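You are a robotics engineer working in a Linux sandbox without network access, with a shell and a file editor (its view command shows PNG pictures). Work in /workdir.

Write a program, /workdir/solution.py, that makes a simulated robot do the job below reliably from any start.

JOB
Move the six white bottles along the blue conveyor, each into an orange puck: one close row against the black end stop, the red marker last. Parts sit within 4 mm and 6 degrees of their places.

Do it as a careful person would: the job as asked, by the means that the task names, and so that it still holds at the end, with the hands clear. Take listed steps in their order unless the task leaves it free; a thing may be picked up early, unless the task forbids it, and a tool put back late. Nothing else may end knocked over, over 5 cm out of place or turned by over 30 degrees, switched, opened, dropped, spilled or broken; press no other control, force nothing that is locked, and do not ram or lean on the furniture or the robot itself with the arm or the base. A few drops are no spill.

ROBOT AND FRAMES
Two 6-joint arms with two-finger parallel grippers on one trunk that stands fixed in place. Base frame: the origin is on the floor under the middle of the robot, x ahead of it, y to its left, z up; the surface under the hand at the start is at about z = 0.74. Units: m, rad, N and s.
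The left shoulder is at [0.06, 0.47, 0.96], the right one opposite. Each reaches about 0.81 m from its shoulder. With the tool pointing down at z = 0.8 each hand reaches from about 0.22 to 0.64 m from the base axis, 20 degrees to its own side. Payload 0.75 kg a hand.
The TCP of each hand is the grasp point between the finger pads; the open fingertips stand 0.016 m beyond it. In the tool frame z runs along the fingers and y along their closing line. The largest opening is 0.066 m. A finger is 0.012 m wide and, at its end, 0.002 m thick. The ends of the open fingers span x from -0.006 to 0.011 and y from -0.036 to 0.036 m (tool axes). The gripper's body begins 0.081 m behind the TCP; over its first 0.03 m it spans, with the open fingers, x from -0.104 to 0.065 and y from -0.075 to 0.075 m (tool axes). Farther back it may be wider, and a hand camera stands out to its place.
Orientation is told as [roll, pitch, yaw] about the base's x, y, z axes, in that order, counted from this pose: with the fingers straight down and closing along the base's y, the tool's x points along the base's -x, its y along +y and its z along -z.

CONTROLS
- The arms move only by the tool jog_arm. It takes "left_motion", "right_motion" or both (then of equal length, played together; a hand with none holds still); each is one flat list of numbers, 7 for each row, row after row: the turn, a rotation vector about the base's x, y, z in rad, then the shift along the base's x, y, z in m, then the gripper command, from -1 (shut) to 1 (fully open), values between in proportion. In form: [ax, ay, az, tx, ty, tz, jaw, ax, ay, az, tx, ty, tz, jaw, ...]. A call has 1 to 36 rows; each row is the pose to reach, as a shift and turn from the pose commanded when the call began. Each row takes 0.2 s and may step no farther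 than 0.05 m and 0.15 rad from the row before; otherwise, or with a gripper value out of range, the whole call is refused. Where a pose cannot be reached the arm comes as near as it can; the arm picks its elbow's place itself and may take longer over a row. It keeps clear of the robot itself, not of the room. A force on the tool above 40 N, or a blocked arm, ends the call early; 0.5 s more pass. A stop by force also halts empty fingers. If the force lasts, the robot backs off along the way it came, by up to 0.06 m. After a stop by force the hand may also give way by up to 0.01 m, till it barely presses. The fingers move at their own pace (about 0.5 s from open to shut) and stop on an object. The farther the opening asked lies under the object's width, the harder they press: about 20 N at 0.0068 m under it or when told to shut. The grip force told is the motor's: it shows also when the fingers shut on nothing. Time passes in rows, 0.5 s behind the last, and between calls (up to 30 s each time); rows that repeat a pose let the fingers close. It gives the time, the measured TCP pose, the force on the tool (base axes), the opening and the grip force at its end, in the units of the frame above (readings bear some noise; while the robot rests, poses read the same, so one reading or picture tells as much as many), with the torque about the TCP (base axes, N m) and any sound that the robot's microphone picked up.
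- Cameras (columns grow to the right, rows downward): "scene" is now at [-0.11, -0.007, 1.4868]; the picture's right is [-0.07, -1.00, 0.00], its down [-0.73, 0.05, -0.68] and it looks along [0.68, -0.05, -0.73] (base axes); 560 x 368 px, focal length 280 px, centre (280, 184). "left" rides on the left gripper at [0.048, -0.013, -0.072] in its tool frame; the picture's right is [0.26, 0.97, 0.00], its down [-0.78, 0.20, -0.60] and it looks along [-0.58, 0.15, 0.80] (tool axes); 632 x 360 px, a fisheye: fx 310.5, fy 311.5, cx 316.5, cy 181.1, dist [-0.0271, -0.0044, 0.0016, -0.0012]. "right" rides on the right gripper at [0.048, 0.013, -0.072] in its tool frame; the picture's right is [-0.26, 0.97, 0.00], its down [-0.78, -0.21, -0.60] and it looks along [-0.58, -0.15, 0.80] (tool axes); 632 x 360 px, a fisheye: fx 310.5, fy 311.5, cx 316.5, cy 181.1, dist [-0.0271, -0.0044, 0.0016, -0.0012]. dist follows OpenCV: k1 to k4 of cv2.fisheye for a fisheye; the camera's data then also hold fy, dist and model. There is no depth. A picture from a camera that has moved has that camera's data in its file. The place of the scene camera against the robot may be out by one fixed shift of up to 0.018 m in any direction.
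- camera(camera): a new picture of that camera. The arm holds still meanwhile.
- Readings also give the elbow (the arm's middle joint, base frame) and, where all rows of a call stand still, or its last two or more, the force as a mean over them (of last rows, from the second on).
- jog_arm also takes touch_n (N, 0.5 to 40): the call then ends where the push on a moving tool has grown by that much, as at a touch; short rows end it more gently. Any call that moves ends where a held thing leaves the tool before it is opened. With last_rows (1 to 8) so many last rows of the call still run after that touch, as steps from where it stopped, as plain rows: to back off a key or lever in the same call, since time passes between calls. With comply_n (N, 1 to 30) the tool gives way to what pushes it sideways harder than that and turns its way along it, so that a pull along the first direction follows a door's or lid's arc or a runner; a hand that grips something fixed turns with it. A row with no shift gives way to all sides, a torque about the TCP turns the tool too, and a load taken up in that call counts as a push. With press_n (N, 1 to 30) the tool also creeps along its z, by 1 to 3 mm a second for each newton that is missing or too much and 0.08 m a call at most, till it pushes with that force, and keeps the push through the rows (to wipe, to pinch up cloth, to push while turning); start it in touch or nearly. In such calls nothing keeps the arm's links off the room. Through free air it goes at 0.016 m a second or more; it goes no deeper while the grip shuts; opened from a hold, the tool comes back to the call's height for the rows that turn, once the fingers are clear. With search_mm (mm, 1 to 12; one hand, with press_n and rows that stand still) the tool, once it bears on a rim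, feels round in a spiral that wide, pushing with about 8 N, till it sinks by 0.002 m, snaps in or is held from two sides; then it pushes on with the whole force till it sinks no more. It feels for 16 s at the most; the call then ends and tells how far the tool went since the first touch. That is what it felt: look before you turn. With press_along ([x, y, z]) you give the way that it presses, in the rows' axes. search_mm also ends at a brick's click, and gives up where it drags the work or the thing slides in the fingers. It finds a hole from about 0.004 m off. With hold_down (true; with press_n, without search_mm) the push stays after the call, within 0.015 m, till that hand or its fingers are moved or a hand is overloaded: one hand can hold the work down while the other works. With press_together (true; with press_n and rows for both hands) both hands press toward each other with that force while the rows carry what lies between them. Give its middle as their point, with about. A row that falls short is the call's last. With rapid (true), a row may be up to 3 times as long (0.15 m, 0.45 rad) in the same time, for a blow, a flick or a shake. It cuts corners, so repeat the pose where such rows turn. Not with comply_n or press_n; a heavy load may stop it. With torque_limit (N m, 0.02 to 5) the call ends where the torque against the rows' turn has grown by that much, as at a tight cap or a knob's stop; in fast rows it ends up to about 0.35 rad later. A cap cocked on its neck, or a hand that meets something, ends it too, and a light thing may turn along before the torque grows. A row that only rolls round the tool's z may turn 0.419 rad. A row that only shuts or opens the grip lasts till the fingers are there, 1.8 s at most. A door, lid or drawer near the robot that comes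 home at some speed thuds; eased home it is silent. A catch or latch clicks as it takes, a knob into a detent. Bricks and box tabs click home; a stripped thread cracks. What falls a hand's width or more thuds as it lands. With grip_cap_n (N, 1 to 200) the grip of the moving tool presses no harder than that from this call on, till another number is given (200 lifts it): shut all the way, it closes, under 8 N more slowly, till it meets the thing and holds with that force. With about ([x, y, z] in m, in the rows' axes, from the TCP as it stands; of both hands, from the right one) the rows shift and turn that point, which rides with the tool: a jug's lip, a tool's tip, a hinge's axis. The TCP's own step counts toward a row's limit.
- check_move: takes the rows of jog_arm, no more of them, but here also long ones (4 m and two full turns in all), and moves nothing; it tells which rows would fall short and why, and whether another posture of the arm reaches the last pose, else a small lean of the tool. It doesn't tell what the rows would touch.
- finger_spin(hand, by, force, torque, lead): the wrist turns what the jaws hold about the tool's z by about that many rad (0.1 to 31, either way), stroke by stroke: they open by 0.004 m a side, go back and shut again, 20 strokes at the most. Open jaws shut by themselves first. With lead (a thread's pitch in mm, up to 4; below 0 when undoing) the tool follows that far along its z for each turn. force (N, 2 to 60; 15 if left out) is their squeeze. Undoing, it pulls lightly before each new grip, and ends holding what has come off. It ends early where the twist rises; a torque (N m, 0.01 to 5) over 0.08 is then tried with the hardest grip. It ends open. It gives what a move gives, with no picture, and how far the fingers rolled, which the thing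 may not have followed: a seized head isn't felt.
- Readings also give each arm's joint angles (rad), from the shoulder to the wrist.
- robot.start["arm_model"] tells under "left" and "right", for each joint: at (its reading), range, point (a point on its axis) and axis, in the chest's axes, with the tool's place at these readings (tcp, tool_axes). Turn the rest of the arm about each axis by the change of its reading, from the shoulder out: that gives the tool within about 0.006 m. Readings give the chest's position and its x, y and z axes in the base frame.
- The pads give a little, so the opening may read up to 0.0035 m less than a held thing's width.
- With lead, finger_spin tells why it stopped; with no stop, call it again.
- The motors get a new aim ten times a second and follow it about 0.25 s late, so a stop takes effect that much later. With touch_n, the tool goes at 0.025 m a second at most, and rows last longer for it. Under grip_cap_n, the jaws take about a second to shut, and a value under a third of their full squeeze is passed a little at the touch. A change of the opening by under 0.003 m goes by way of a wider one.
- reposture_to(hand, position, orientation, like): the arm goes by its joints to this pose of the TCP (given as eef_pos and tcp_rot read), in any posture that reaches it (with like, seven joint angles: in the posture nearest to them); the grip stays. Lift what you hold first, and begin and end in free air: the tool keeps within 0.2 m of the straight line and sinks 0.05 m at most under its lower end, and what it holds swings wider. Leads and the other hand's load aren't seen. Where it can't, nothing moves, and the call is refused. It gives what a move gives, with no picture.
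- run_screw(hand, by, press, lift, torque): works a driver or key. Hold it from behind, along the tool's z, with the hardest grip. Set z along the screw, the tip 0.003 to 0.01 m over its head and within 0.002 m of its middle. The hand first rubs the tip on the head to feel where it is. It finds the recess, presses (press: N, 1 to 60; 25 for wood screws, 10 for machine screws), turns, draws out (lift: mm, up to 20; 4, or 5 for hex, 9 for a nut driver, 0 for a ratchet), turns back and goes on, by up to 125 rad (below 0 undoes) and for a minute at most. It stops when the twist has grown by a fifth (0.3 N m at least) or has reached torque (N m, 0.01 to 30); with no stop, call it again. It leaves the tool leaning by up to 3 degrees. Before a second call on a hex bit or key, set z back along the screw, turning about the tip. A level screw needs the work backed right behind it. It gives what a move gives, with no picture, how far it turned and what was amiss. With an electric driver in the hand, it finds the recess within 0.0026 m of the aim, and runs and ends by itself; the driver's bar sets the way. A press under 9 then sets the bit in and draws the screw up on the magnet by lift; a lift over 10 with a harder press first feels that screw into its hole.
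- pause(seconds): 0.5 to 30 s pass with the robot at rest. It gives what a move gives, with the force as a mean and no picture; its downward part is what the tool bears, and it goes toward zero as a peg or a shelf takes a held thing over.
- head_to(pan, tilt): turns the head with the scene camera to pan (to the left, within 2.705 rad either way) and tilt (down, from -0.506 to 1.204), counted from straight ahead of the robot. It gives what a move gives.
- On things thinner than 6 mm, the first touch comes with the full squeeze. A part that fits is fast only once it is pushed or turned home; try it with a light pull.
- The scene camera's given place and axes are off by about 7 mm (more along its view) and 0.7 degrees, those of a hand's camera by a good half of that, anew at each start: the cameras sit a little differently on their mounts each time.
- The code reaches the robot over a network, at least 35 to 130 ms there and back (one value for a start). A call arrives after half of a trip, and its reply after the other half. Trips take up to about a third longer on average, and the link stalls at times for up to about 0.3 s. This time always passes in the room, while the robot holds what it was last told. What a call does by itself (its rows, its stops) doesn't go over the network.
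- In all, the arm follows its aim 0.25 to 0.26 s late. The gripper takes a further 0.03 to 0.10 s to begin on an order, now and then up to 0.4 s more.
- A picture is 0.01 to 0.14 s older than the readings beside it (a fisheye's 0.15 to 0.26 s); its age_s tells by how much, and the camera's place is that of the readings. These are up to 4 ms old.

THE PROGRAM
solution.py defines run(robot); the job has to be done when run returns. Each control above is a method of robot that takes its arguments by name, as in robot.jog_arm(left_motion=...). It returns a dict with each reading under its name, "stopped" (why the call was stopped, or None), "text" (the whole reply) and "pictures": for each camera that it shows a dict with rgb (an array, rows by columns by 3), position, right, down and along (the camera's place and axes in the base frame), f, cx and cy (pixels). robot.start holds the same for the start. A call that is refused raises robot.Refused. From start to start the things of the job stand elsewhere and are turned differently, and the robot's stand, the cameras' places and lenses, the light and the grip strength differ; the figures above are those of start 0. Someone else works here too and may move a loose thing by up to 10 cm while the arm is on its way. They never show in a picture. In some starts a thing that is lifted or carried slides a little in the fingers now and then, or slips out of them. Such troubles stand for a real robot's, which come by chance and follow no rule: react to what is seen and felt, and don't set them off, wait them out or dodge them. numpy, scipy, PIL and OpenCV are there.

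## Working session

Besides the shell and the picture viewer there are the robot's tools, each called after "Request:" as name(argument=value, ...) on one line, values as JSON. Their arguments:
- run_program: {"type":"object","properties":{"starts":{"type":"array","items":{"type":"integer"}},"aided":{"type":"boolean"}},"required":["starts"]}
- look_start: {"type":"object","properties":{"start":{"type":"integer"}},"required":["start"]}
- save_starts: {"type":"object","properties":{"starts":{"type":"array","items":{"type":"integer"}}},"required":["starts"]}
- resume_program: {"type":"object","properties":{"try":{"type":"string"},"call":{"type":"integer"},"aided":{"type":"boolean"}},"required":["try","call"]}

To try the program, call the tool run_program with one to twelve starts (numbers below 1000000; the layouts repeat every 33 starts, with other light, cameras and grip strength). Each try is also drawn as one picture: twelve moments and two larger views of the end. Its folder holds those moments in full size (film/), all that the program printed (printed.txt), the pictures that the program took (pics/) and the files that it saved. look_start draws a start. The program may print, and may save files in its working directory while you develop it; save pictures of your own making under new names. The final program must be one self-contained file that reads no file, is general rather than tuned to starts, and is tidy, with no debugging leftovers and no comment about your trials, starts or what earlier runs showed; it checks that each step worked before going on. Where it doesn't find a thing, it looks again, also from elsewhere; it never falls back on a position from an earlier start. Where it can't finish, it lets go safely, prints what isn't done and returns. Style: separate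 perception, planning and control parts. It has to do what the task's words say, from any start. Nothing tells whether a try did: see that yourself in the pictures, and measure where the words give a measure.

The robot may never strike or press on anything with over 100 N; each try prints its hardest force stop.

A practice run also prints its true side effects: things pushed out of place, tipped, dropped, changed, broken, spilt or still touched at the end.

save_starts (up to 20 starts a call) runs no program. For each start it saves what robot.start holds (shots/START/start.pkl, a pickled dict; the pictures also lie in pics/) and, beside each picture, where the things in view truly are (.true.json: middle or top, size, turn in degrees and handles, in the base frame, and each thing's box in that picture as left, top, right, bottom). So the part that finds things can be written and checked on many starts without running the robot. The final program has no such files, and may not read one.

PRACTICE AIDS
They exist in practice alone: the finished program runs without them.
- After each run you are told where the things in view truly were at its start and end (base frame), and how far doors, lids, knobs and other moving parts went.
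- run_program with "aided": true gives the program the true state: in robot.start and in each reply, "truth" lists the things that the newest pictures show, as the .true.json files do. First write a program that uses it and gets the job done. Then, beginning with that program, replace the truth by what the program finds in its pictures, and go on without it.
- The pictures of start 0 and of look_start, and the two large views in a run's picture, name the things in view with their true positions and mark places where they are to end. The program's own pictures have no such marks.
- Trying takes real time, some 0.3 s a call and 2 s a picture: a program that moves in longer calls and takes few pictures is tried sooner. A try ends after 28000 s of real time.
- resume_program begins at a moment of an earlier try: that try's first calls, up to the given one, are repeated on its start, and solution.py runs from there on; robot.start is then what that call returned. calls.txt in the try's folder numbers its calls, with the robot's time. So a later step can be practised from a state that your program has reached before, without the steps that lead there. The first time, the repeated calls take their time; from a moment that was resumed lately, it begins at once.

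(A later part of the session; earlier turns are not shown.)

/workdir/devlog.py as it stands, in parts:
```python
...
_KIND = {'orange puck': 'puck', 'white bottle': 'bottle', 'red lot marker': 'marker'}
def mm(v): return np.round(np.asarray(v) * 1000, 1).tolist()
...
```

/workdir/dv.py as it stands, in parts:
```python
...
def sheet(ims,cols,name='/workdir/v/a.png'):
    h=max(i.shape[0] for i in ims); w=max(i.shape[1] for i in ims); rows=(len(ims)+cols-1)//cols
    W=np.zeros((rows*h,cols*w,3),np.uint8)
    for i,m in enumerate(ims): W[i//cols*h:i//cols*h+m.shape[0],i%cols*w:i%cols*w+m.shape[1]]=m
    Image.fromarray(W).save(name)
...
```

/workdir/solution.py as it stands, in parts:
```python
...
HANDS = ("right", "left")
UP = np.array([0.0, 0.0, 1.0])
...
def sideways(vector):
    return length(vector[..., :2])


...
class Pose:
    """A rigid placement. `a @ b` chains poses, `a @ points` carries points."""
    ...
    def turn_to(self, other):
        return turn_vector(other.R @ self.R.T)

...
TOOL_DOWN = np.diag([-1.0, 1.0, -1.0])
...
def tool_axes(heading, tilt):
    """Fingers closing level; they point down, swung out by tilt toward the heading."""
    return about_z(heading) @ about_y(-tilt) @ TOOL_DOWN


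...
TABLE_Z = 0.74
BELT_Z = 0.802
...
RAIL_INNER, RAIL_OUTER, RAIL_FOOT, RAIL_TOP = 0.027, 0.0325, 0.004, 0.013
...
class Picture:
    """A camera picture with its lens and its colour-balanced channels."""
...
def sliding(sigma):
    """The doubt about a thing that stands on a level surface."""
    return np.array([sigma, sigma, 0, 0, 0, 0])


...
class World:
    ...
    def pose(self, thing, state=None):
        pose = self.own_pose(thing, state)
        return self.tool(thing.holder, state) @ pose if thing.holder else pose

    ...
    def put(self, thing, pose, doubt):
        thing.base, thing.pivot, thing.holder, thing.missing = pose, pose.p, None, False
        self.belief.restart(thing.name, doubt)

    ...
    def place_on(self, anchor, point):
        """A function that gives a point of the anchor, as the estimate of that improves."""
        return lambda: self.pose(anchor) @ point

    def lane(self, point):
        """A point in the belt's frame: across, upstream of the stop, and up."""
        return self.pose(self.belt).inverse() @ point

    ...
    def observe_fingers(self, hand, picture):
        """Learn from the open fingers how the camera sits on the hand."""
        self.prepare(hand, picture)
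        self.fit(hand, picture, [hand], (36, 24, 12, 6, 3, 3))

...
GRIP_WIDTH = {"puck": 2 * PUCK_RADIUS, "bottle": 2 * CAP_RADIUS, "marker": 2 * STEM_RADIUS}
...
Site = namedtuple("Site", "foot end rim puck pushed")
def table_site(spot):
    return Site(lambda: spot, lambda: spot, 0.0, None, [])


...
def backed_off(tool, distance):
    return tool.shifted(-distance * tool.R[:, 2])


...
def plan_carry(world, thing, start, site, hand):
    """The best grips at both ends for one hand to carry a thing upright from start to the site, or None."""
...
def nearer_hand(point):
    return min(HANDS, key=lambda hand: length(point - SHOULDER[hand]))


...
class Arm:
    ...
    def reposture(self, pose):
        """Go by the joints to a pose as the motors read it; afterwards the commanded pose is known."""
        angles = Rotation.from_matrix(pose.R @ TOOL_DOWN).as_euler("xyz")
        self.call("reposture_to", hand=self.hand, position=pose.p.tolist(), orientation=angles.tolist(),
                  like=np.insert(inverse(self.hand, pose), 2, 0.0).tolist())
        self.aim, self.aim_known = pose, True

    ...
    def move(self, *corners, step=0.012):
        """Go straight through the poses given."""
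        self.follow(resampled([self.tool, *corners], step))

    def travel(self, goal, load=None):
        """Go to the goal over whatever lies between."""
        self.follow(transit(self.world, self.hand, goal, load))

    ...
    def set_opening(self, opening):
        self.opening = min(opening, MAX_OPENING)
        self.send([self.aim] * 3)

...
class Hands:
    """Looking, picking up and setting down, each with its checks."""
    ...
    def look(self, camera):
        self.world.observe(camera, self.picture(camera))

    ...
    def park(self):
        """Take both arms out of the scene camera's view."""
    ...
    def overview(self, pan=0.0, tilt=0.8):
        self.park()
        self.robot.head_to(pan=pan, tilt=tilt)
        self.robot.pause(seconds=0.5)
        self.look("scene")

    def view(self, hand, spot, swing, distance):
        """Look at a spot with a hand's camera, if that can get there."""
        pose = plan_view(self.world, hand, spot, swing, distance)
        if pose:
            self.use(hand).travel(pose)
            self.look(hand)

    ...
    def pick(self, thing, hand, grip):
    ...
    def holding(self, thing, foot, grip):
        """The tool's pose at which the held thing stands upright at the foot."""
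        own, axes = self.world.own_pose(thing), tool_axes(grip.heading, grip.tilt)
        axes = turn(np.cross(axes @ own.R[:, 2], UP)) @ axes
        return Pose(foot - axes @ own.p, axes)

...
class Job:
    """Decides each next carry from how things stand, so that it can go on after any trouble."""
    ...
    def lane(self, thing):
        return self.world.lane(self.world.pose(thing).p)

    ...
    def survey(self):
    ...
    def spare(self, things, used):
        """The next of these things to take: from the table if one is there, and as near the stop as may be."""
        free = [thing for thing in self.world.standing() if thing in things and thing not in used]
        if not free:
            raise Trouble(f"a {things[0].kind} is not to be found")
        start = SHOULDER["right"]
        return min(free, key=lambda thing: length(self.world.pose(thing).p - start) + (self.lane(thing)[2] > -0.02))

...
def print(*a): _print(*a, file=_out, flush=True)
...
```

View /workdir/v/a.png

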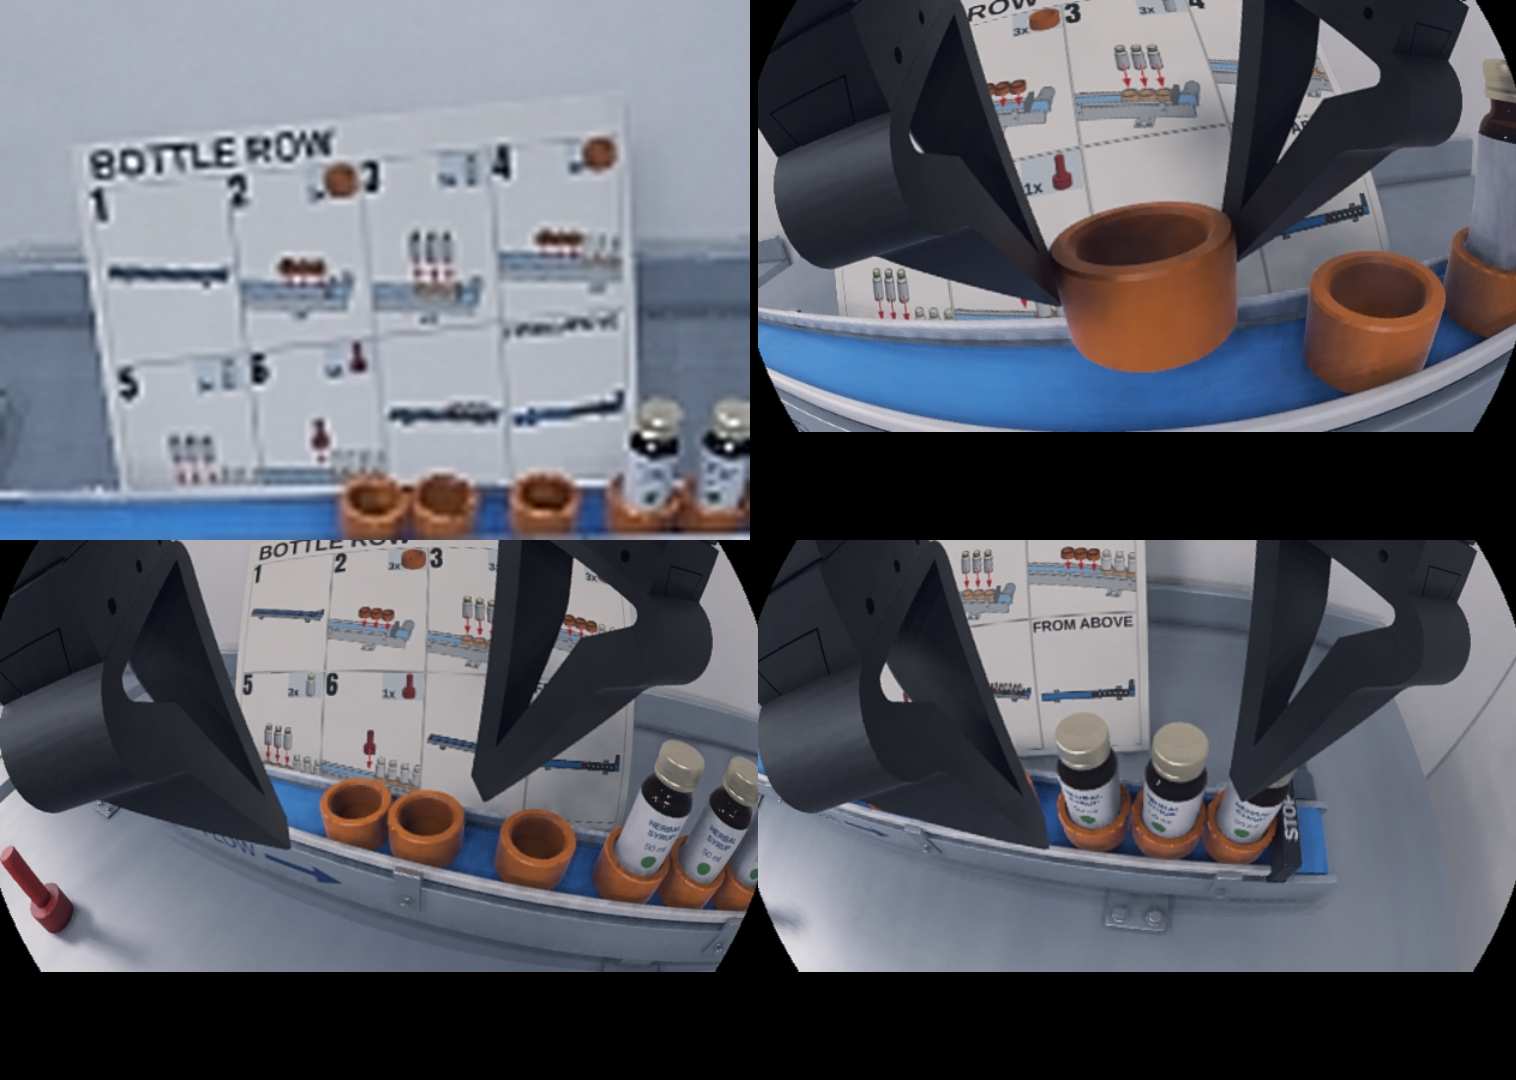

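```bash
cd /workdir && cat > exp4.py <<'E'

def run(robot):
    import re
    hands = Hands(robot); hands.park()
    out = open('out.txt', 'w')
    arm = hands.arms['right']
    arm.reposture(Pose((0.3, -0.1, 1.05), TOOL_DOWN))
    first = True
    for heading, tilt in ((0, 0), (90, 0), (45, 0), (90, 30), (60, 30)):
        for y in (0.1, -0.1, -0.25):
            for x in (0.16, 0.19, 0.21, 0.23, 0.25):
                axes = tool_axes(np.radians(heading), np.radians(tilt))
                zs = np.arange(1.0, 0.745, -0.0075)[:36]
                rows = [np.r_[arm.aim.turn_to(Pose(R=axes)), np.array([x, y, z]) - arm.aim.p, 1] for z in zs]
                try:
                    r = robot.check_move(right_motion=np.concatenate(rows).tolist())
                    if first: print(r, file=out); first = False
                    print(heading, tilt, x, y, r['text'][:330].replace('\n', ' | '), file=out, flush=True)
                except robot.Refused as e:
                    print(heading, tilt, x, y, 'REF', e, file=out, flush=True)
E
cat src/[a-e]_*.py exp4.py > solution.py
```

```text
(no output)
```

Request:
run_program(starts=[17], aided=true)

```text
start 17: the program ran to its end; ended at 13 s after 78 calls; force stops 0; side effects: none; picture: runs/013_start17/film.png
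truly, at the start (base frame, m): orange puck middle [0.354, -0.179, 0.754], turned 67.0 degrees; white bottle middle [0.568, 0.223, 0.85], turned -17.0 degrees; orange puck middle [0.43, -0.087, 0.754], turned -165.0 degrees; white bottle middle [0.564, 0.287, 0.85], turned -53.0 degrees; orange puck middle [0.437, 0.025, 0.754], turned 48.0 degrees; white bottle middle [0.566, 0.339, 0.85], turned -60.0 degrees; orange puck middle [0.315, 0.124, 0.754], turned -61.0 degrees; white bottle middle [0.564, 0.391, 0.85], turned -112.0 degrees; orange puck middle [0.504, 0.182, 0.754], turned -124.0 degrees; white bottle middle [0.565, 0.443, 0.85], turned -90.0 degrees; orange puck middle [0.467, 0.33, 0.754], turned -139.0 degrees; white bottle middle [0.567, 0.495, 0.85], turned -61.0 degrees; red lot marker middle [0.336, 0.361, 0.788], turned -67.0 degrees
truly, at the end (base frame, m): orange puck middle [0.354, -0.179, 0.754], turned 67.0 degrees; white bottle middle [0.568, 0.223, 0.85], turned -17.0 degrees; orange puck middle [0.43, -0.087, 0.754], turned -165.0 degrees; white bottle middle [0.564, 0.287, 0.85], turned -53.0 degrees; orange puck middle [0.437, 0.025, 0.754], turned 48.0 degrees; white bottle middle [0.566, 0.339, 0.85], turned -60.0 degrees; orange puck middle [0.315, 0.124, 0.754], turned -61.0 degrees; white bottle middle [0.564, 0.391, 0.85], turned -112.0 degrees; orange puck middle [0.504, 0.182, 0.754], turned -124.0 degrees; white bottle middle [0.565, 0.443, 0.85], turned -90.0 degrees; orange puck middle [0.467, 0.33, 0.754], turned -139.0 degrees; white bottle middle [0.567, 0.495, 0.85], turned -61.0 degrees; red lot marker middle [0.336, 0.361, 0.788], turned -67.0 degrees
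```

```bash
cd /workdir && head -c 1800 runs/013_start17/out.txt; echo; echo; tail -n +2 runs/013_start17/out.txt | cut -c1-150
```

```text
{'stopped': None, 'text': 'right hand would fall short: row 1, 2, 3, 4, 5, 6, 7, 8, 22, 23, 24, 25, 26, 27, 28, 29, 30, 31, 32, 33, 34 (row 1: the arm is stretched; short by 0.037 m and 0.0 rad; no clear posture reaches the last pose from here)', 'right hand would fall short': 'row 1, 2, 3, 4, 5, 6, 7, 8, 22, 23, 24, 25, 26, 27, 28, 29, 30, 31, 32, 33, 34 (row 1: the arm is stretched; short by 0.037 m and 0.0 rad; no clear posture reaches the last pose from here)', 'truth': [{'name': 'orange puck', 'centre': [0.354, -0.179, 0.754], 'size': [0.05, 0.05, 0.028], 'yaw': 67.0, 'tilt': 0, 'foot_top_z': [0.74, 0.768]}, {'name': 'white bottle', 'centre': [0.568, 0.223, 0.85], 'size': [0.035, 0.035, 0.096], 'yaw': -17.0, 'tilt': 0, 'foot_top_z': [0.802, 0.898]}, {'name': 'orange puck', 'centre': [0.43, -0.087, 0.754], 'size': [0.05, 0.05, 0.028], 'yaw': -165.0, 'tilt': 0, 'foot_top_z': [0.74, 0.768]}, {'name': 'white bottle', 'centre': [0.564, 0.287, 0.85], 'size': [0.035, 0.035, 0.096], 'yaw': -53.0, 'tilt': 0, 'foot_top_z': [0.802, 0.898]}, {'name': 'orange puck', 'centre': [0.437, 0.025, 0.754], 'size': [0.05, 0.05, 0.028], 'yaw': 48.0, 'tilt': 0, 'foot_top_z': [0.74, 0.768]}, {'name': 'white bottle', 'centre': [0.566, 0.339, 0.85], 'size': [0.035, 0.035, 0.096], 'yaw': -60.0, 'tilt': 0, 'foot_top_z': [0.802, 0.898]}, {'name': 'orange puck', 'centre': [0.315, 0.124, 0.754], 'size': [0.05, 0.05, 0.028], 'yaw': -61.0, 'tilt': 0, 'foot_top_z': [0.74, 0.768]}, {'name': 'white bottle', 'centre': [0.564, 0.391, 0.85], 'size': [0.035, 0.035, 0.096], 'yaw': -112.0, 'tilt': 0, 'foot_top_z': [0.802, 0.898]}, {'name': 'orange puck', 'centre': [0.504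, 0.182, 0.754], 'size': [0.05, 0.05, 0.028], 'yaw': -124.0, 'tilt': 0, 'foot_top_z': [0.74, 0.768]}, {'name': 'white bottle', 'centre': [0

0 0 0.16 0.1 right hand would fall short: row 1, 2, 3, 4, 5, 6, 7, 8, 22, 23, 24, 25, 26, 27, 28, 29, 30, 31, 32, 33, 34 (row 1: the arm is stretched;
0 0 0.19 0.1 right hand would fall short: row 1, 2, 3, 4, 5, 6, 7, 8, 9, 10, 24, 25, 26, 27, 28, 29, 30, 31, 32, 33, 34 (row 1: the arm is stretched; 
0 0 0.21 0.1 right hand would fall short: row 1, 2, 3, 4, 5, 6, 7, 8, 9, 10, 11, 12, 33, 34 (row 1: the arm is stretched; short by 0.051 m and 0.0 rad
0 0 0.23 0.1 right hand would fall short: row 1, 2, 3, 4, 5, 6, 7, 8, 9, 10, 11, 12, 13, 14, 15, 33, 34 (row 1: the arm is stretched; short by 0.056 m
0 0 0.25 0.1 right hand would fall short: row 1, 2, 3, 4, 5, 6, 7, 8, 9, 10, 11, 12, 13, 14, 15, 16, 17, 18, 19, 20, 34 (row 1: the arm is stretched; 
0 0 0.16 -0.1 right hand would fall short: row 22, 23, 24, 25, 26, 27, 28, 29, 30, 31, 32, 33, 34 (row 22: the arm would meet the robot's body; short 
0 0 0.19 -0.1 right hand would fall short: row 25, 26, 27, 28, 29, 30, 31, 32, 33, 34 (row 25: the arm would meet the robot's body; short by 0.01 m an
0 0 0.21 -0.1 right hand would fall short: row 33, 34 (row 33: the arm would meet the robot's body; short by 0.006 m and 0.0 rad; no clear posture rea
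0 0 0.23 -0.1 right hand would fall short: row 33, 34 (row 33: the arm would meet the robot's body; short by 0.006 m and 0.0 rad; no clear posture rea
0 0 0.25 -0.1 every row is in reach
0 0 0.16 -0.25 right hand would fall short: row 22, 23, 24, 25, 26, 27, 28, 29, 30, 31, 32, 33, 34 (row 22: the arm would meet the robot's body; short
0 0 0.19 -0.25 right hand would fall short: row 25, 26, 27, 28, 29, 30, 31, 32, 33, 34 (row 25: the arm would meet the robot's body; short by 0.011 m 
0 0 0.21 -0.25 right hand would fall short: row 33, 34 (row 33: the arm would meet the robot's body; short by 0.007 m and 0.0 rad; no clear posture re
0 0 0.23 -0.25 right hand would fall short: row 33, 34 (row 33: the arm would meet the robot's body; short by 0.007 m and 0.0 rad; no clear posture re
0 0 0.25 -0.25 every row is in reach
90 0 0.16 0.1 right hand would fall short: row 1, 2, 3, 4, 5, 6, 7, 22, 23, 24, 25, 26, 27, 28, 29, 30, 31, 32, 33, 34 (row 1: the arm is stretched; s
90 0 0.19 0.1 right hand would fall short: row 1, 2, 3, 4, 5, 6, 7, 8, 9, 10, 22, 23, 24, 25, 26, 27, 28, 29, 30, 31, 32, 33, 34 (row 1: the arm is st
90 0 0.21 0.1 right hand would fall short: row 1, 2, 3, 4, 5, 6, 7, 8, 9, 10, 11, 12, 22, 23, 24, 25, 26, 27, 28, 29, 30, 31, 32, 33, 34 (row 1: the a
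90 0 0.23 0.1 right hand would fall short: row 1, 2, 3, 4, 5, 6, 7, 8, 9, 10, 11, 12, 13, 14, 15, 16, 27, 28, 29, 30, 31, 32, 33, 34 (row 1: the arm i
90 0 0.25 0.1 right hand would fall short: row 1, 2, 3, 4, 5, 6, 7, 8, 9, 10, 11, 12, 13, 14, 15, 16, 17, 18, 19, 20, 33, 34 (row 1: the arm is stretc
90 0 0.16 -0.1 right hand would fall short: row 22, 23, 24, 25, 26, 27, 28, 29, 30, 31, 32, 33, 34 (row 22: the arm would meet the robot's body; short
90 0 0.19 -0.1 right hand would fall short: row 22, 23, 24, 25, 26, 27, 28, 29, 30, 31, 32, 33, 34 (row 22: the arm would meet the robot's body; short
90 0 0.21 -0.1 right hand would fall short: row 22, 23, 24, 25, 26, 27, 28, 29, 30, 31, 32, 33, 34 (row 22: the arm would meet the robot's body; short
90 0 0.23 -0.1 right hand would fall short: row 27, 28, 29, 30, 31, 32, 33, 34 (row 27: the arm would meet the robot's body; short by 0.004 m and 0.0 
90 0 0.25 -0.1 right hand would fall short: row 33, 34 (row 33: the arm would meet the robot's body; short by 0.004 m and 0.0 rad; no clear posture re
90 0 0.16 -0.25 right hand would fall short: row 22, 23, 24, 25, 26, 27, 28, 29, 30, 31, 32, 33, 34 (row 22: the arm would meet the robot's body; shor
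90 0 0.19 -0.25 right hand would fall short: row 22, 23, 24, 25, 26, 27, 28, 29, 30, 31, 32, 33, 34 (row 22: the arm would meet the robot's body; shor
90 0 0.21 -0.25 right hand would fall short: row 22, 23, 24, 25, 26, 27, 28, 29, 30, 31, 32, 33, 34 (row 22: the arm would meet the robot's body; shor
90 0 0.23 -0.25 right hand would fall short: row 27, 28, 29, 30, 31, 32, 33, 34 (row 27: the arm would meet the robot's body; short by 0.004 m and 0.0
90 0 0.25 -0.25 right hand would fall short: row 33, 34 (row 33: the arm would meet the robot's body; short by 0.004 m and 0.0 rad; no clear posture r
45 0 0.16 0.1 right hand would fall short: row 1, 2, 3, 4, 5, 6, 7, 8, 22, 23, 24, 25, 26, 27, 28, 29, 30, 31, 32, 33, 34 (row 1: the arm is stretched
45 0 0.19 0.1 right hand would fall short: row 1, 2, 3, 4, 5, 6, 7, 8, 9, 10, 22, 23, 24, 25, 26, 27, 28, 29, 30, 31, 32, 33, 34 (row 1: the arm is st
45 0 0.21 0.1 right hand would fall short: row 1, 2, 3, 4, 5, 6, 7, 8, 9, 10, 11, 12, 23, 24, 25, 26, 27, 28, 29, 30, 31, 32, 33, 34 (row 1: the arm i
45 0 0.23 0.1 right hand would fall short: row 1, 2, 3, 4, 5, 6, 7, 8, 9, 10, 11, 12, 13, 14, 15, 16, 28, 29, 30, 31, 32, 33, 34 (row 1: the arm is st
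45 0 0.25 0.1 right hand would fall short: row 1, 2, 3, 4, 5, 6, 7, 8, 9, 10, 11, 12, 13, 14, 15, 16, 17, 18, 19, 20, 34 (row 1: the arm is stretched;
45 0 0.16 -0.1 right hand would fall short: row 22, 23, 24, 25, 26, 27, 28, 29, 30, 31, 32, 33, 34 (row 22: the arm would meet the robot's body; short
45 0 0.19 -0.1 right hand would fall short: row 22, 23, 24, 25, 26, 27, 28, 29, 30, 31, 32, 33, 34 (row 22: the arm would meet the robot's body; short
45 0 0.21 -0.1 right hand would fall short: row 23, 24, 25, 26, 27, 28, 29, 30, 31, 32, 33, 34 (row 23: the arm would meet the robot's body; short by 
45 0 0.23 -0.1 right hand would fall short: row 28, 29, 30, 31, 32, 33, 34 (row 28: the arm would meet the robot's body; short by 0.005 m and 0.0 rad;
45 0 0.25 -0.1 every row is in reach
45 0 0.16 -0.25 right hand would fall short: row 22, 23, 24, 25, 26, 27, 28, 29, 30, 31, 32, 33, 34 (row 22: the arm would meet the robot's body; shor
45 0 0.19 -0.25 right hand would fall short: row 22, 23, 24, 25, 26, 27, 28, 29, 30, 31, 32, 33, 34 (row 22: the arm would meet the robot's body; shor
45 0 0.21 -0.25 right hand would fall short: row 23, 24, 25, 26, 27, 28, 29, 30, 31, 32, 33, 34 (row 23: the arm would meet the robot's body; short by
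45 0 0.23 -0.25 right hand would fall short: row 28, 29, 30, 31, 32, 33, 34 (row 28: the arm would meet the robot's body; short by 0.005 m and 0.0 rad
45 0 0.25 -0.25 every row is in reach
90 30 0.16 0.1 right hand would fall short: row 21, 22, 23, 24, 25, 26, 27, 28, 29, 30, 31, 32, 33, 34 (row 21: the arm would meet the robot's body; s
90 30 0.19 0.1 right hand would fall short: row 21, 22, 23, 24, 25, 26, 27, 28, 29, 30, 31, 32, 33, 34 (row 21: the arm would meet the robot's body; s
90 30 0.21 0.1 right hand would fall short: row 21, 22, 23, 24, 25, 26, 27, 28, 29, 30, 31, 32, 33, 34 (row 21: the arm would meet the robot's body; s
90 30 0.23 0.1 right hand would fall short: row 26, 27, 28, 29, 30, 31, 32, 33, 34 (row 26: the arm would meet the robot's body; short by 0.009 m and 
90 30 0.25 0.1 right hand would fall short: row 31, 32, 33, 34 (row 31: the arm would meet the robot's body; short by 0.005 m and 0.0 rad; no clear po
90 30 0.16 -0.1 right hand would fall short: row 21, 22, 23, 24, 25, 26, 27, 28, 29, 30, 31, 32, 33, 34 (row 21: the arm would meet the robot's body; 
90 30 0.19 -0.1 right hand would fall short: row 21, 22, 23, 24, 25, 26, 27, 28, 29, 30, 31, 32, 33, 34 (row 21: the arm would meet the robot's body; 
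90 30 0.21 -0.1 right hand would fall short: row 21, 22, 23, 24, 25, 26, 27, 28, 29, 30, 31, 32, 33, 34 (row 21: the arm would meet the robot's body; 
90 30 0.23 -0.1 right hand would fall short: row 26, 27, 28, 29, 30, 31, 32, 33, 34 (row 26: the arm would meet the robot's body; short by 0.009 m and
90 30 0.25 -0.1 right hand would fall short: row 31, 32, 33, 34 (row 31: the arm would meet the robot's body; short by 0.005 m and 0.0 rad; no clear p
90 30 0.16 -0.25 right hand would fall short: row 21, 22, 23, 24, 25, 26, 27, 28, 29, 30, 31, 32, 33, 34 (row 21: the arm would meet the robot's body;
90 30 0.19 -0.25 right hand would fall short: row 21, 22, 23, 24, 25, 26, 27, 28, 29, 30, 31, 32, 33, 34 (row 21: the arm would meet the robot's body;
90 30 0.21 -0.25 right hand would fall short: row 21, 22, 23, 24, 25, 26, 27, 28, 29, 30, 31, 32, 33, 34 (row 21: the arm would meet the robot's body;
90 30 0.23 -0.25 right hand would fall short: row 26, 27, 28, 29, 30, 31, 32, 33, 34 (row 26: the arm would meet the robot's body; short by 0.009 m an
90 30 0.25 -0.25 right hand would fall short: row 31, 32, 33, 34 (row 31: the arm would meet the robot's body; short by 0.005 m and 0.0 rad; no clear 
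60 30 0.16 0.1 right hand would fall short: row 21, 22, 23, 24, 25, 26, 27, 28, 29, 30, 31, 32, 33, 34 (row 21: the arm would meet the robot's body; s
60 30 0.19 0.1 right hand would fall short: row 21, 22, 23, 24, 25, 26, 27, 28, 29, 30, 31, 32, 33, 34 (row 21: the arm would meet the robot's body; s
60 30 0.21 0.1 right hand would fall short: row 22, 23, 24, 25, 26, 27, 28, 29, 30, 31, 32, 33, 34 (row 22: the arm would meet the robot's body; short
60 30 0.23 0.1 right hand would fall short: row 25, 26, 27, 28, 29, 30, 31, 32, 33, 34 (row 25: the arm would meet the robot's body; short by 0.008 m 
60 30 0.25 0.1 right hand would fall short: row 27, 28, 29, 30, 31, 32, 33, 34 (row 27: the arm would meet the robot's body; short by 0.005 m and 0.0 
60 30 0.16 -0.1 right hand would fall short: row 21, 22, 23, 24, 25, 26, 27, 28, 29, 30, 31, 32, 33, 34 (row 21: the arm would meet the robot's body; 
60 30 0.19 -0.1 right hand would fall short: row 21, 22, 23, 24, 25, 26, 27, 28, 29, 30, 31, 32, 33, 34 (row 21: the arm would meet the robot's body; 
60 30 0.21 -0.1 right hand would fall short: row 22, 23, 24, 25, 26, 27, 28, 29, 30, 31, 32, 33, 34 (row 22: the arm would meet the robot's body; shor
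60 30 0.23 -0.1 right hand would fall short: row 25, 26, 27, 28, 29, 30, 31, 32, 33, 34 (row 25: the arm would meet the robot's body; short by 0.009 m
60 30 0.25 -0.1 right hand would fall short: row 27, 28, 29, 30, 31, 32, 33, 34 (row 27: the arm would meet the robot's body; short by 0.005 m and 0.0
60 30 0.16 -0.25 right hand would fall short: row 21, 22, 23, 24, 25, 26, 27, 28, 29, 30, 31, 32, 33, 34 (row 21: the arm would meet the robot's body;
60 30 0.19 -0.25 right hand would fall short: row 21, 22, 23, 24, 25, 26, 27, 28, 29, 30, 31, 32, 33, 34 (row 21: the arm would meet the robot's body;
60 30 0.21 -0.25 right hand would fall short: row 22, 23, 24, 25, 26, 27, 28, 29, 30, 31, 32, 33, 34 (row 22: the arm would meet the robot's body; sho
60 30 0.23 -0.25 right hand would fall short: row 24, 25, 26, 27, 28, 29, 30, 31, 32, 33, 34 (row 24: the arm would meet the robot's body; short by 0.
60 30 0.25 -0.25 right hand would fall short: row 27, 28, 29, 30, 31, 32, 33, 34 (row 27: the arm would meet the robot's body; short by 0.005 m and 0.
```

```bash
cd /workdir && python3 - <<'E'
from dv import *
a=np.array(Image.open('runs/012_start17/film/11_714s.png').convert('RGB')) if glob.glob('runs/012_start17/film/11_714s.png') else None
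b=np.array(Image.open(sorted(glob.glob('runs/012_start17/film/*'))[8]).convert('RGB'))
sheet([a,b],2)
E
```

```text
(no output)
```

View /workdir/v/a.png

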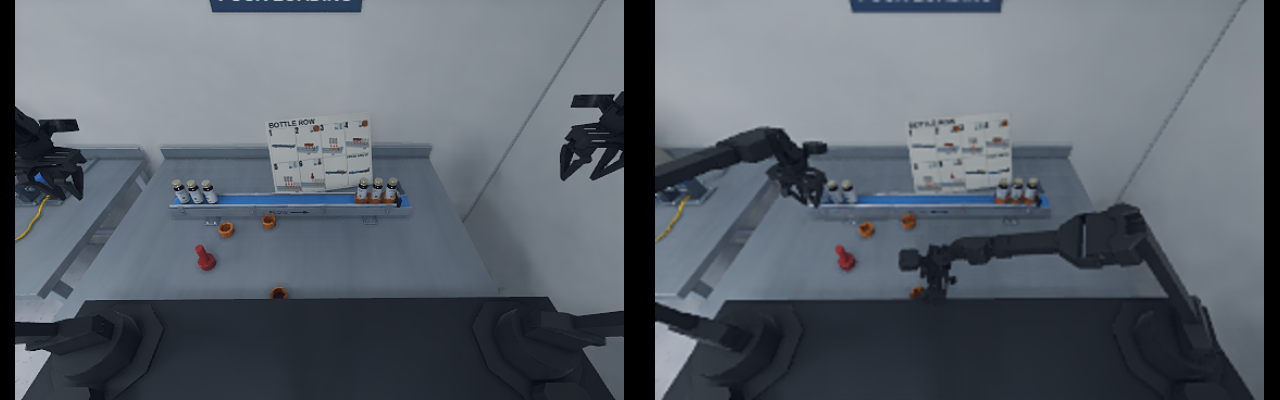

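```bash
cd /workdir && cat > exp5.py <<'E'

def _drops(robot):
    job = Job(robot); hands, world = job.hands, job.world
    rng = np.random.default_rng(int(robot.start['left_eef_pos'][0] * 1e4))
    for hand in HANDS: world.observe_fingers(hand, Picture(robot.start['pictures'][hand]))
    job.survey()
    done = []
    for k, kind in enumerate(('bottle', 'puck', 'bottle', 'puck', 'marker')):
        try:
            thing = job.spare([t for t in world.things if t.kind == kind and t not in done], [])
            done.append(thing)
            hand = nearer_hand(world.pose(thing).p)
            if kind == 'bottle': y = world.pose(thing).p[1] - 0.02
            else: y = -0.25 + 0.05 * k if hand == 'right' else 0.12
            along = world.lane(np.array([0.6, y, 0.8]))[1]
            site = table_site(world.pose(world.belt) @ (-0.1, along, TABLE_Z - BELT_Z))
            carry = plan_carry(world, thing, world.pose(thing).p, Site(world.place_on(world.belt, (0, along, 0.06)), world.place_on(world.belt, (0, along, 0.06)), 0, None, []), hand)
            hands.pick(thing, hand, carry.source)
            across = -rng.uniform(0.012, 0.05)
            foot = world.pose(world.belt) @ (across, along, RAIL_TOP + 0.014)
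            arm = hands.arms[hand]
            arm.travel(hands.holding(thing, foot, carry.target), thing)
            arm.set_opening(GRIP_WIDTH[kind] + 0.012)
            world.put(thing, Pose((*foot[:2], BELT_Z if across > -0.027 else TABLE_Z)), sliding(0.02)); thing.missing = True
            arm.move(backed_off(arm.tool, 0.045))
            robot.pause(seconds=2)
            hands.look(hand)
            odd = [x for x in robot.truth if _KIND.get(x['name']) == kind]
            x = min(odd, key=lambda x: sideways(np.array(x['centre']) - foot) - 0.2 * (x['tilt'] > 3)) if odd else None
            print('DROP', kind, mm(across), robot.n, x)
            for swing in (0.5, -0.7):
                hands.view(hand, foot * (1, 1, 0) + UP * 0.79, swing, 0.24)
            if x: hands.view(hand, np.array(x['centre']), 0.0, 0.18)
        except Exception:
            print(traceback.format_exc())
    hands.overview()
    for x in robot.truth:
        if x['tilt'] > 3 and x['name'] in _KIND:
            print('FALLEN', robot.n, x)
            c = np.array(x['centre'])
            hands.view(nearer_hand(c), c, 0.3, 0.2)
    hands.park()
_run = _drops
E
cat src/[a-e]_*.py devlog.py exp5.py > solution.py
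```

```text
(no output)
```

Request:
run_program(starts=[0,2,4,7,9,3], aided=true)

```text
start 0: the program ran to its end; ended at 244 s after 112 calls; force stops 0; side effects: none; picture: runs/014_start0/film.png
truly, at the start (base frame, m): orange puck middle [0.384, -0.291, 0.754], turned 86.0 degrees; white bottle middle [0.567, 0.035, 0.85], turned -62.0 degrees; orange puck middle [0.442, -0.155, 0.754], turned 56.0 degrees; white bottle middle [0.564, 0.087, 0.85], turned -53.0 degrees; orange puck middle [0.349, -0.218, 0.754], turned -86.0 degrees; white bottle middle [0.566, 0.139, 0.85], turned -60.0 degrees; orange puck middle [0.315, -0.141, 0.754], turned 158.0 degrees; white bottle middle [0.564, 0.191, 0.85], turned -112.0 degrees; orange puck middle [0.314, -0.059, 0.754], turned -169.0 degrees; white bottle middle [0.565, 0.243, 0.85], turned -90.0 degrees; orange puck middle [0.425, -0.007, 0.754], turned -33.0 degrees; white bottle middle [0.567, 0.295, 0.85], turned -61.0 degrees; red lot marker middle [0.328, 0.102, 0.788], turned 108.0 degrees
truly, at the end (base frame, m): orange puck middle [0.557, -0.203, 0.823], turned 30.0 degrees; orange puck middle [0.442, -0.155, 0.754], turned 56.0 degrees; white bottle middle [0.645, 0.056, 0.788], turned -98.0 degrees; orange puck middle [0.464, -0.1, 0.754], turned -117.0 degrees; white bottle middle [0.566, 0.139, 0.85], turned -60.0 degrees; orange puck middle [0.315, -0.141, 0.754], turned 158.0 degrees; white bottle middle [0.564, 0.191, 0.85], turned -112.0 degrees; orange puck middle [0.314, -0.059, 0.754], turned -169.0 degrees; white bottle middle [0.565, 0.243, 0.85], turned -90.0 degrees; orange puck middle [0.425, -0.007, 0.754], turned -33.0 degrees; white bottle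 middle [0.567, 0.295, 0.85], turned -61.0 degrees; red lot marker middle [0.306, 0.119, 0.761], turned 82.0 degrees
done

start 2: the program ran to its end; ended at 243 s after 111 calls; force stops 0; side effects: none; picture: runs/014_start2/film.png
truly, at the start (base frame, m): orange puck middle [0.362, -0.166, 0.754], turned 90.0 degrees; white bottle middle [0.567, 0.135, 0.85], turned -62.0 degrees; orange puck middle [0.46, -0.232, 0.754], turned -97.0 degrees; white bottle middle [0.564, 0.187, 0.85], turned -53.0 degrees; orange puck middle [0.488, -0.094, 0.754], turned -100.0 degrees; white bottle middle [0.566, 0.239, 0.85], turned -60.0 degrees; orange puck middle [0.39, -0.081, 0.754], turned -156.0 degrees; white bottle middle [0.564, 0.291, 0.85], turned -112.0 degrees; orange puck middle [0.31, 0.022, 0.754], turned 9.0 degrees; white bottle middle [0.565, 0.343, 0.85], turned -90.0 degrees; orange puck middle [0.451, 0.08, 0.754], turned -60.0 degrees; white bottle middle [0.567, 0.395, 0.85], turned -61.0 degrees; red lot marker middle [0.463, 0.175, 0.788], turned -6.0 degrees
truly, at the end (base frame, m): orange puck middle [0.405, -0.127, 0.754], turned -45.0 degrees; white bottle middle [0.65, 0.113, 0.758], turned -87.0 degrees; orange puck middle [0.428, -0.089, 0.768], turned -30.0 degrees; white bottle middle [0.479, 0.111, 0.758], turned -86.0 degrees; orange puck middle [0.489, -0.094, 0.754], turned -100.0 degrees; white bottle middle [0.566, 0.239, 0.85], turned -60.0 degrees; orange puck middle [0.379, -0.076, 0.754], turned -150.0 degrees; white bottle middle [0.564, 0.291, 0.85], turned -112.0 degrees; orange puck middle [0.31, 0.022, 0.754], turned 9.0 degrees; white bottle middle [0.565, 0.343, 0.85], turned -90.0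 degrees; orange puck middle [0.45, 0.064, 0.754], turned -56.0 degrees; white bottle middle [0.567, 0.395, 0.85], turned -61.0 degrees; red lot marker middle [0.567, 0.118, 0.855], turned 53.0 degrees
done

start 4: the program ran to its end; ended at 216 s after 96 calls; force stops 0; side effects: none; picture: runs/014_start4/film.png
truly, at the start (base frame, m): orange puck middle [0.367, -0.386, 0.754], turned 75.0 degrees; white bottle middle [0.562, 0.016, 0.85], turned -1.0 degrees; orange puck middle [0.462, -0.28, 0.754], turned -120.0 degrees; white bottle middle [0.564, 0.087, 0.85], turned -53.0 degrees; orange puck middle [0.442, -0.154, 0.754], turned 65.0 degrees; white bottle middle [0.566, 0.139, 0.85], turned -60.0 degrees; orange puck middle [0.328, -0.141, 0.754], turned -111.0 degrees; white bottle middle [0.564, 0.191, 0.85], turned -112.0 degrees; orange puck middle [0.339, -0.008, 0.754], turned -95.0 degrees; white bottle middle [0.565, 0.243, 0.85], turned -90.0 degrees; orange puck middle [0.495, -0.06, 0.754], turned 150.0 degrees; white bottle middle [0.567, 0.295, 0.85], turned -61.0 degrees; red lot marker middle [0.431, 0.067, 0.788], turned -144.0 degrees
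truly, at the end (base frame, m): orange puck middle [0.317, -0.225, 0.754], turned 88.0 degrees; white bottle middle [0.466, 0.0, 0.758], turned -94.0 degrees; orange puck middle [0.462, -0.28, 0.754], turned -120.0 degrees; white bottle middle [0.475, 0.06, 0.788], turned -36.0 degrees; orange puck middle [0.442, -0.154, 0.754], turned 65.0 degrees; white bottle middle [0.566, 0.139, 0.85], turned -60.0 degrees; orange puck middle [0.534, -0.109, 0.828], turned -156.0 degrees; white bottle middle [0.564, 0.191, 0.85], turned -112.0 degrees; orange puck middle [0.339, -0.01, 0.754], turned -93.0 degrees; white bottle middle [0.565, 0.243, 0.85], turned -90.0 degrees; orange puck middle [0.495, -0.06, 0.754], turned 150.0 degrees; white bottle middle [0.567, 0.295, 0.85], turned -61.0 degrees; red lot marker middle [0.268, 0.041, 0.761], turned -41.0 degrees
done

start 7: the program ran to its end; ended at 247 s after 114 calls; force stops 0; side effects: none; picture: runs/014_start7/film.png
truly, at the start (base frame, m): orange puck middle [0.386, -0.332, 0.754], turned 92.0 degrees; white bottle middle [0.567, 0.135, 0.85], turned -62.0 degrees; orange puck middle [0.458, -0.214, 0.754], turned 91.0 degrees; white bottle middle [0.564, 0.187, 0.85], turned -53.0 degrees; orange puck middle [0.289, -0.042, 0.754], turned 173.0 degrees; white bottle middle [0.566, 0.239, 0.85], turned -60.0 degrees; orange puck middle [0.49, -0.045, 0.754], turned 103.0 degrees; white bottle middle [0.564, 0.291, 0.85], turned -112.0 degrees; orange puck middle [0.442, 0.037, 0.754], turned 79.0 degrees; white bottle middle [0.565, 0.343, 0.85], turned -90.0 degrees; orange puck middle [0.425, 0.159, 0.754], turned -98.0 degrees; white bottle middle [0.567, 0.395, 0.85], turned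 -61.0 degrees; red lot marker middle [0.44, 0.282, 0.788], turned -133.0 degrees
truly, at the end (base frame, m): orange puck middle [0.502, -0.092, 0.765], turned 53.0 degrees; white bottle middle [0.465, 0.116, 0.758], turned -92.0 degrees; orange puck middle [0.555, -0.101, 0.823], turned 111.0 degrees; white bottle middle [0.447, 0.211, 0.758], turned -131.0 degrees; orange puck middle [0.286, -0.05, 0.754], turned 177.0 degrees; white bottle middle [0.566, 0.239, 0.85], turned -60.0 degrees; orange puck middle [0.489, -0.043, 0.754], turned 104.0 degrees; white bottle middle [0.564, 0.291, 0.85], turned -112.0 degrees; orange puck middle [0.445, 0.03, 0.754], turned 79.0 degrees; white bottle middle [0.565, 0.343, 0.85], turned -90.0 degrees; orange puck middle [0.414, 0.163, 0.754], turned -101.0 degrees; white bottle middle [0.567, 0.395, 0.85], turned -61.0 degrees; red lot marker middle [0.34, 0.006, 0.761], turned 65.0 degrees
done

start 9: the program ran to its end; ended at 245 s after 114 calls; force stops 0; side effects: none; picture: runs/014_start9/film.png
truly, at the start (base frame, m): orange puck middle [0.395, -0.342, 0.754], turned 51.0 degrees; white bottle middle [0.557, 0.124, 0.85], turned 166.0 degrees; orange puck middle [0.368, -0.163, 0.754], turned -37.0 degrees; white bottle middle [0.564, 0.187, 0.85], turned -53.0 degrees; orange puck middle [0.486, -0.094, 0.754], turned 168.0 degrees; white bottle middle [0.566, 0.239, 0.85], turned -60.0 degrees; orange puck middle [0.347, -0.064, 0.754], turned -178.0 degrees; white bottle middle [0.564, 0.291, 0.85], turned -112.0 degrees; orange puck middle [0.461, 0.07, 0.754], turned 159.0 degrees; white bottle middle [0.565, 0.343, 0.85], turned -90.0 degrees; orange puck middle [0.355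, 0.144, 0.754], turned -21.0 degrees; white bottle middle [0.567, 0.395, 0.85], turned -61.0 degrees; red lot marker middle [0.451, 0.249, 0.788], turned -30.0 degrees
truly, at the end (base frame, m): orange puck middle [0.426, -0.201, 0.754], turned 123.0 degrees; white bottle middle [0.646, 0.1, 0.787], turned 14.0 degrees; orange puck middle [0.554, -0.099, 0.823], turned -30.0 degrees; white bottle middle [0.652, 0.168, 0.788], turned -140.0 degrees; orange puck middle [0.486, -0.094, 0.754], turned 168.0 degrees; white bottle middle [0.566, 0.239, 0.85], turned -60.0 degrees; orange puck middle [0.347, -0.064, 0.754], turned -178.0 degrees; white bottle middle [0.564, 0.291, 0.85], turned -112.0 degrees; orange puck middle [0.461, 0.07, 0.754], turned 159.0 degrees; white bottle middle [0.565, 0.343, 0.85], turned -90.0 degrees; orange puck middle [0.355, 0.144, 0.754], turned -21.0 degrees; white bottle middle [0.567, 0.395, 0.85], turned -61.0 degrees; red lot marker middle [0.61, 0.133, 0.825], turned -101.0 degrees
done

start 3: the program ran to its end; ended at 223 s after 111 calls; force stops 0; side effects: none; picture: runs/014_start3/film.png
truly, at the start (base frame, m): orange puck middle [0.456, -0.248, 0.754], turned 26.0 degrees; white bottle middle [0.617, 0.185, 0.85], turned -62.0 degrees; orange puck middle [0.542, -0.11, 0.754], turned -5.0 degrees; white bottle middle [0.614, 0.237, 0.85], turned -53.0 degrees; orange puck middle [0.481, -0.007, 0.754], turned 1.0 degrees; white bottle middle [0.616, 0.289, 0.85], turned -60.0 degrees; orange puck middle [0.36, 0.04, 0.754], turned -4.0 degrees; white bottle middle [0.614, 0.341, 0.85], turned -112.0 degrees; orange puck middle [0.489, 0.112, 0.754], turned -36.0 degrees; white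 bottle middle [0.615, 0.393, 0.85], turned -90.0 degrees; orange puck middle [0.393, 0.213, 0.754], turned 169.0 degrees; white bottle middle [0.617, 0.445, 0.85], turned -61.0 degrees; red lot marker middle [0.495, 0.305, 0.788], turned -36.0 degrees
truly, at the end (base frame, m): orange puck middle [0.602, -0.196, 0.824], turned 35.0 degrees; white bottle middle [0.487, 0.201, 0.758], turned 104.0 degrees; orange puck middle [0.542, -0.11, 0.754], turned -5.0 degrees; white bottle middle [0.531, 0.26, 0.758], turned 90.0 degrees; orange puck middle [0.481, -0.007, 0.754], turned 1.0 degrees; white bottle middle [0.616, 0.289, 0.85], turned -60.0 degrees; orange puck middle [0.541, 0.078, 0.754], turned -65.0 degrees; white bottle middle [0.614, 0.341, 0.85], turned -112.0 degrees; orange puck middle [0.475, 0.106, 0.754], turned -40.0 degrees; white bottle middle [0.615, 0.393, 0.85], turned -90.0 degrees; orange puck middle [0.393, 0.213, 0.754], turned 169.0 degrees; white bottle middle [0.617, 0.445, 0.85], turned -61.0 degrees; red lot marker middle [0.491, 0.123, 0.782], turned -44.0 degrees
done
```

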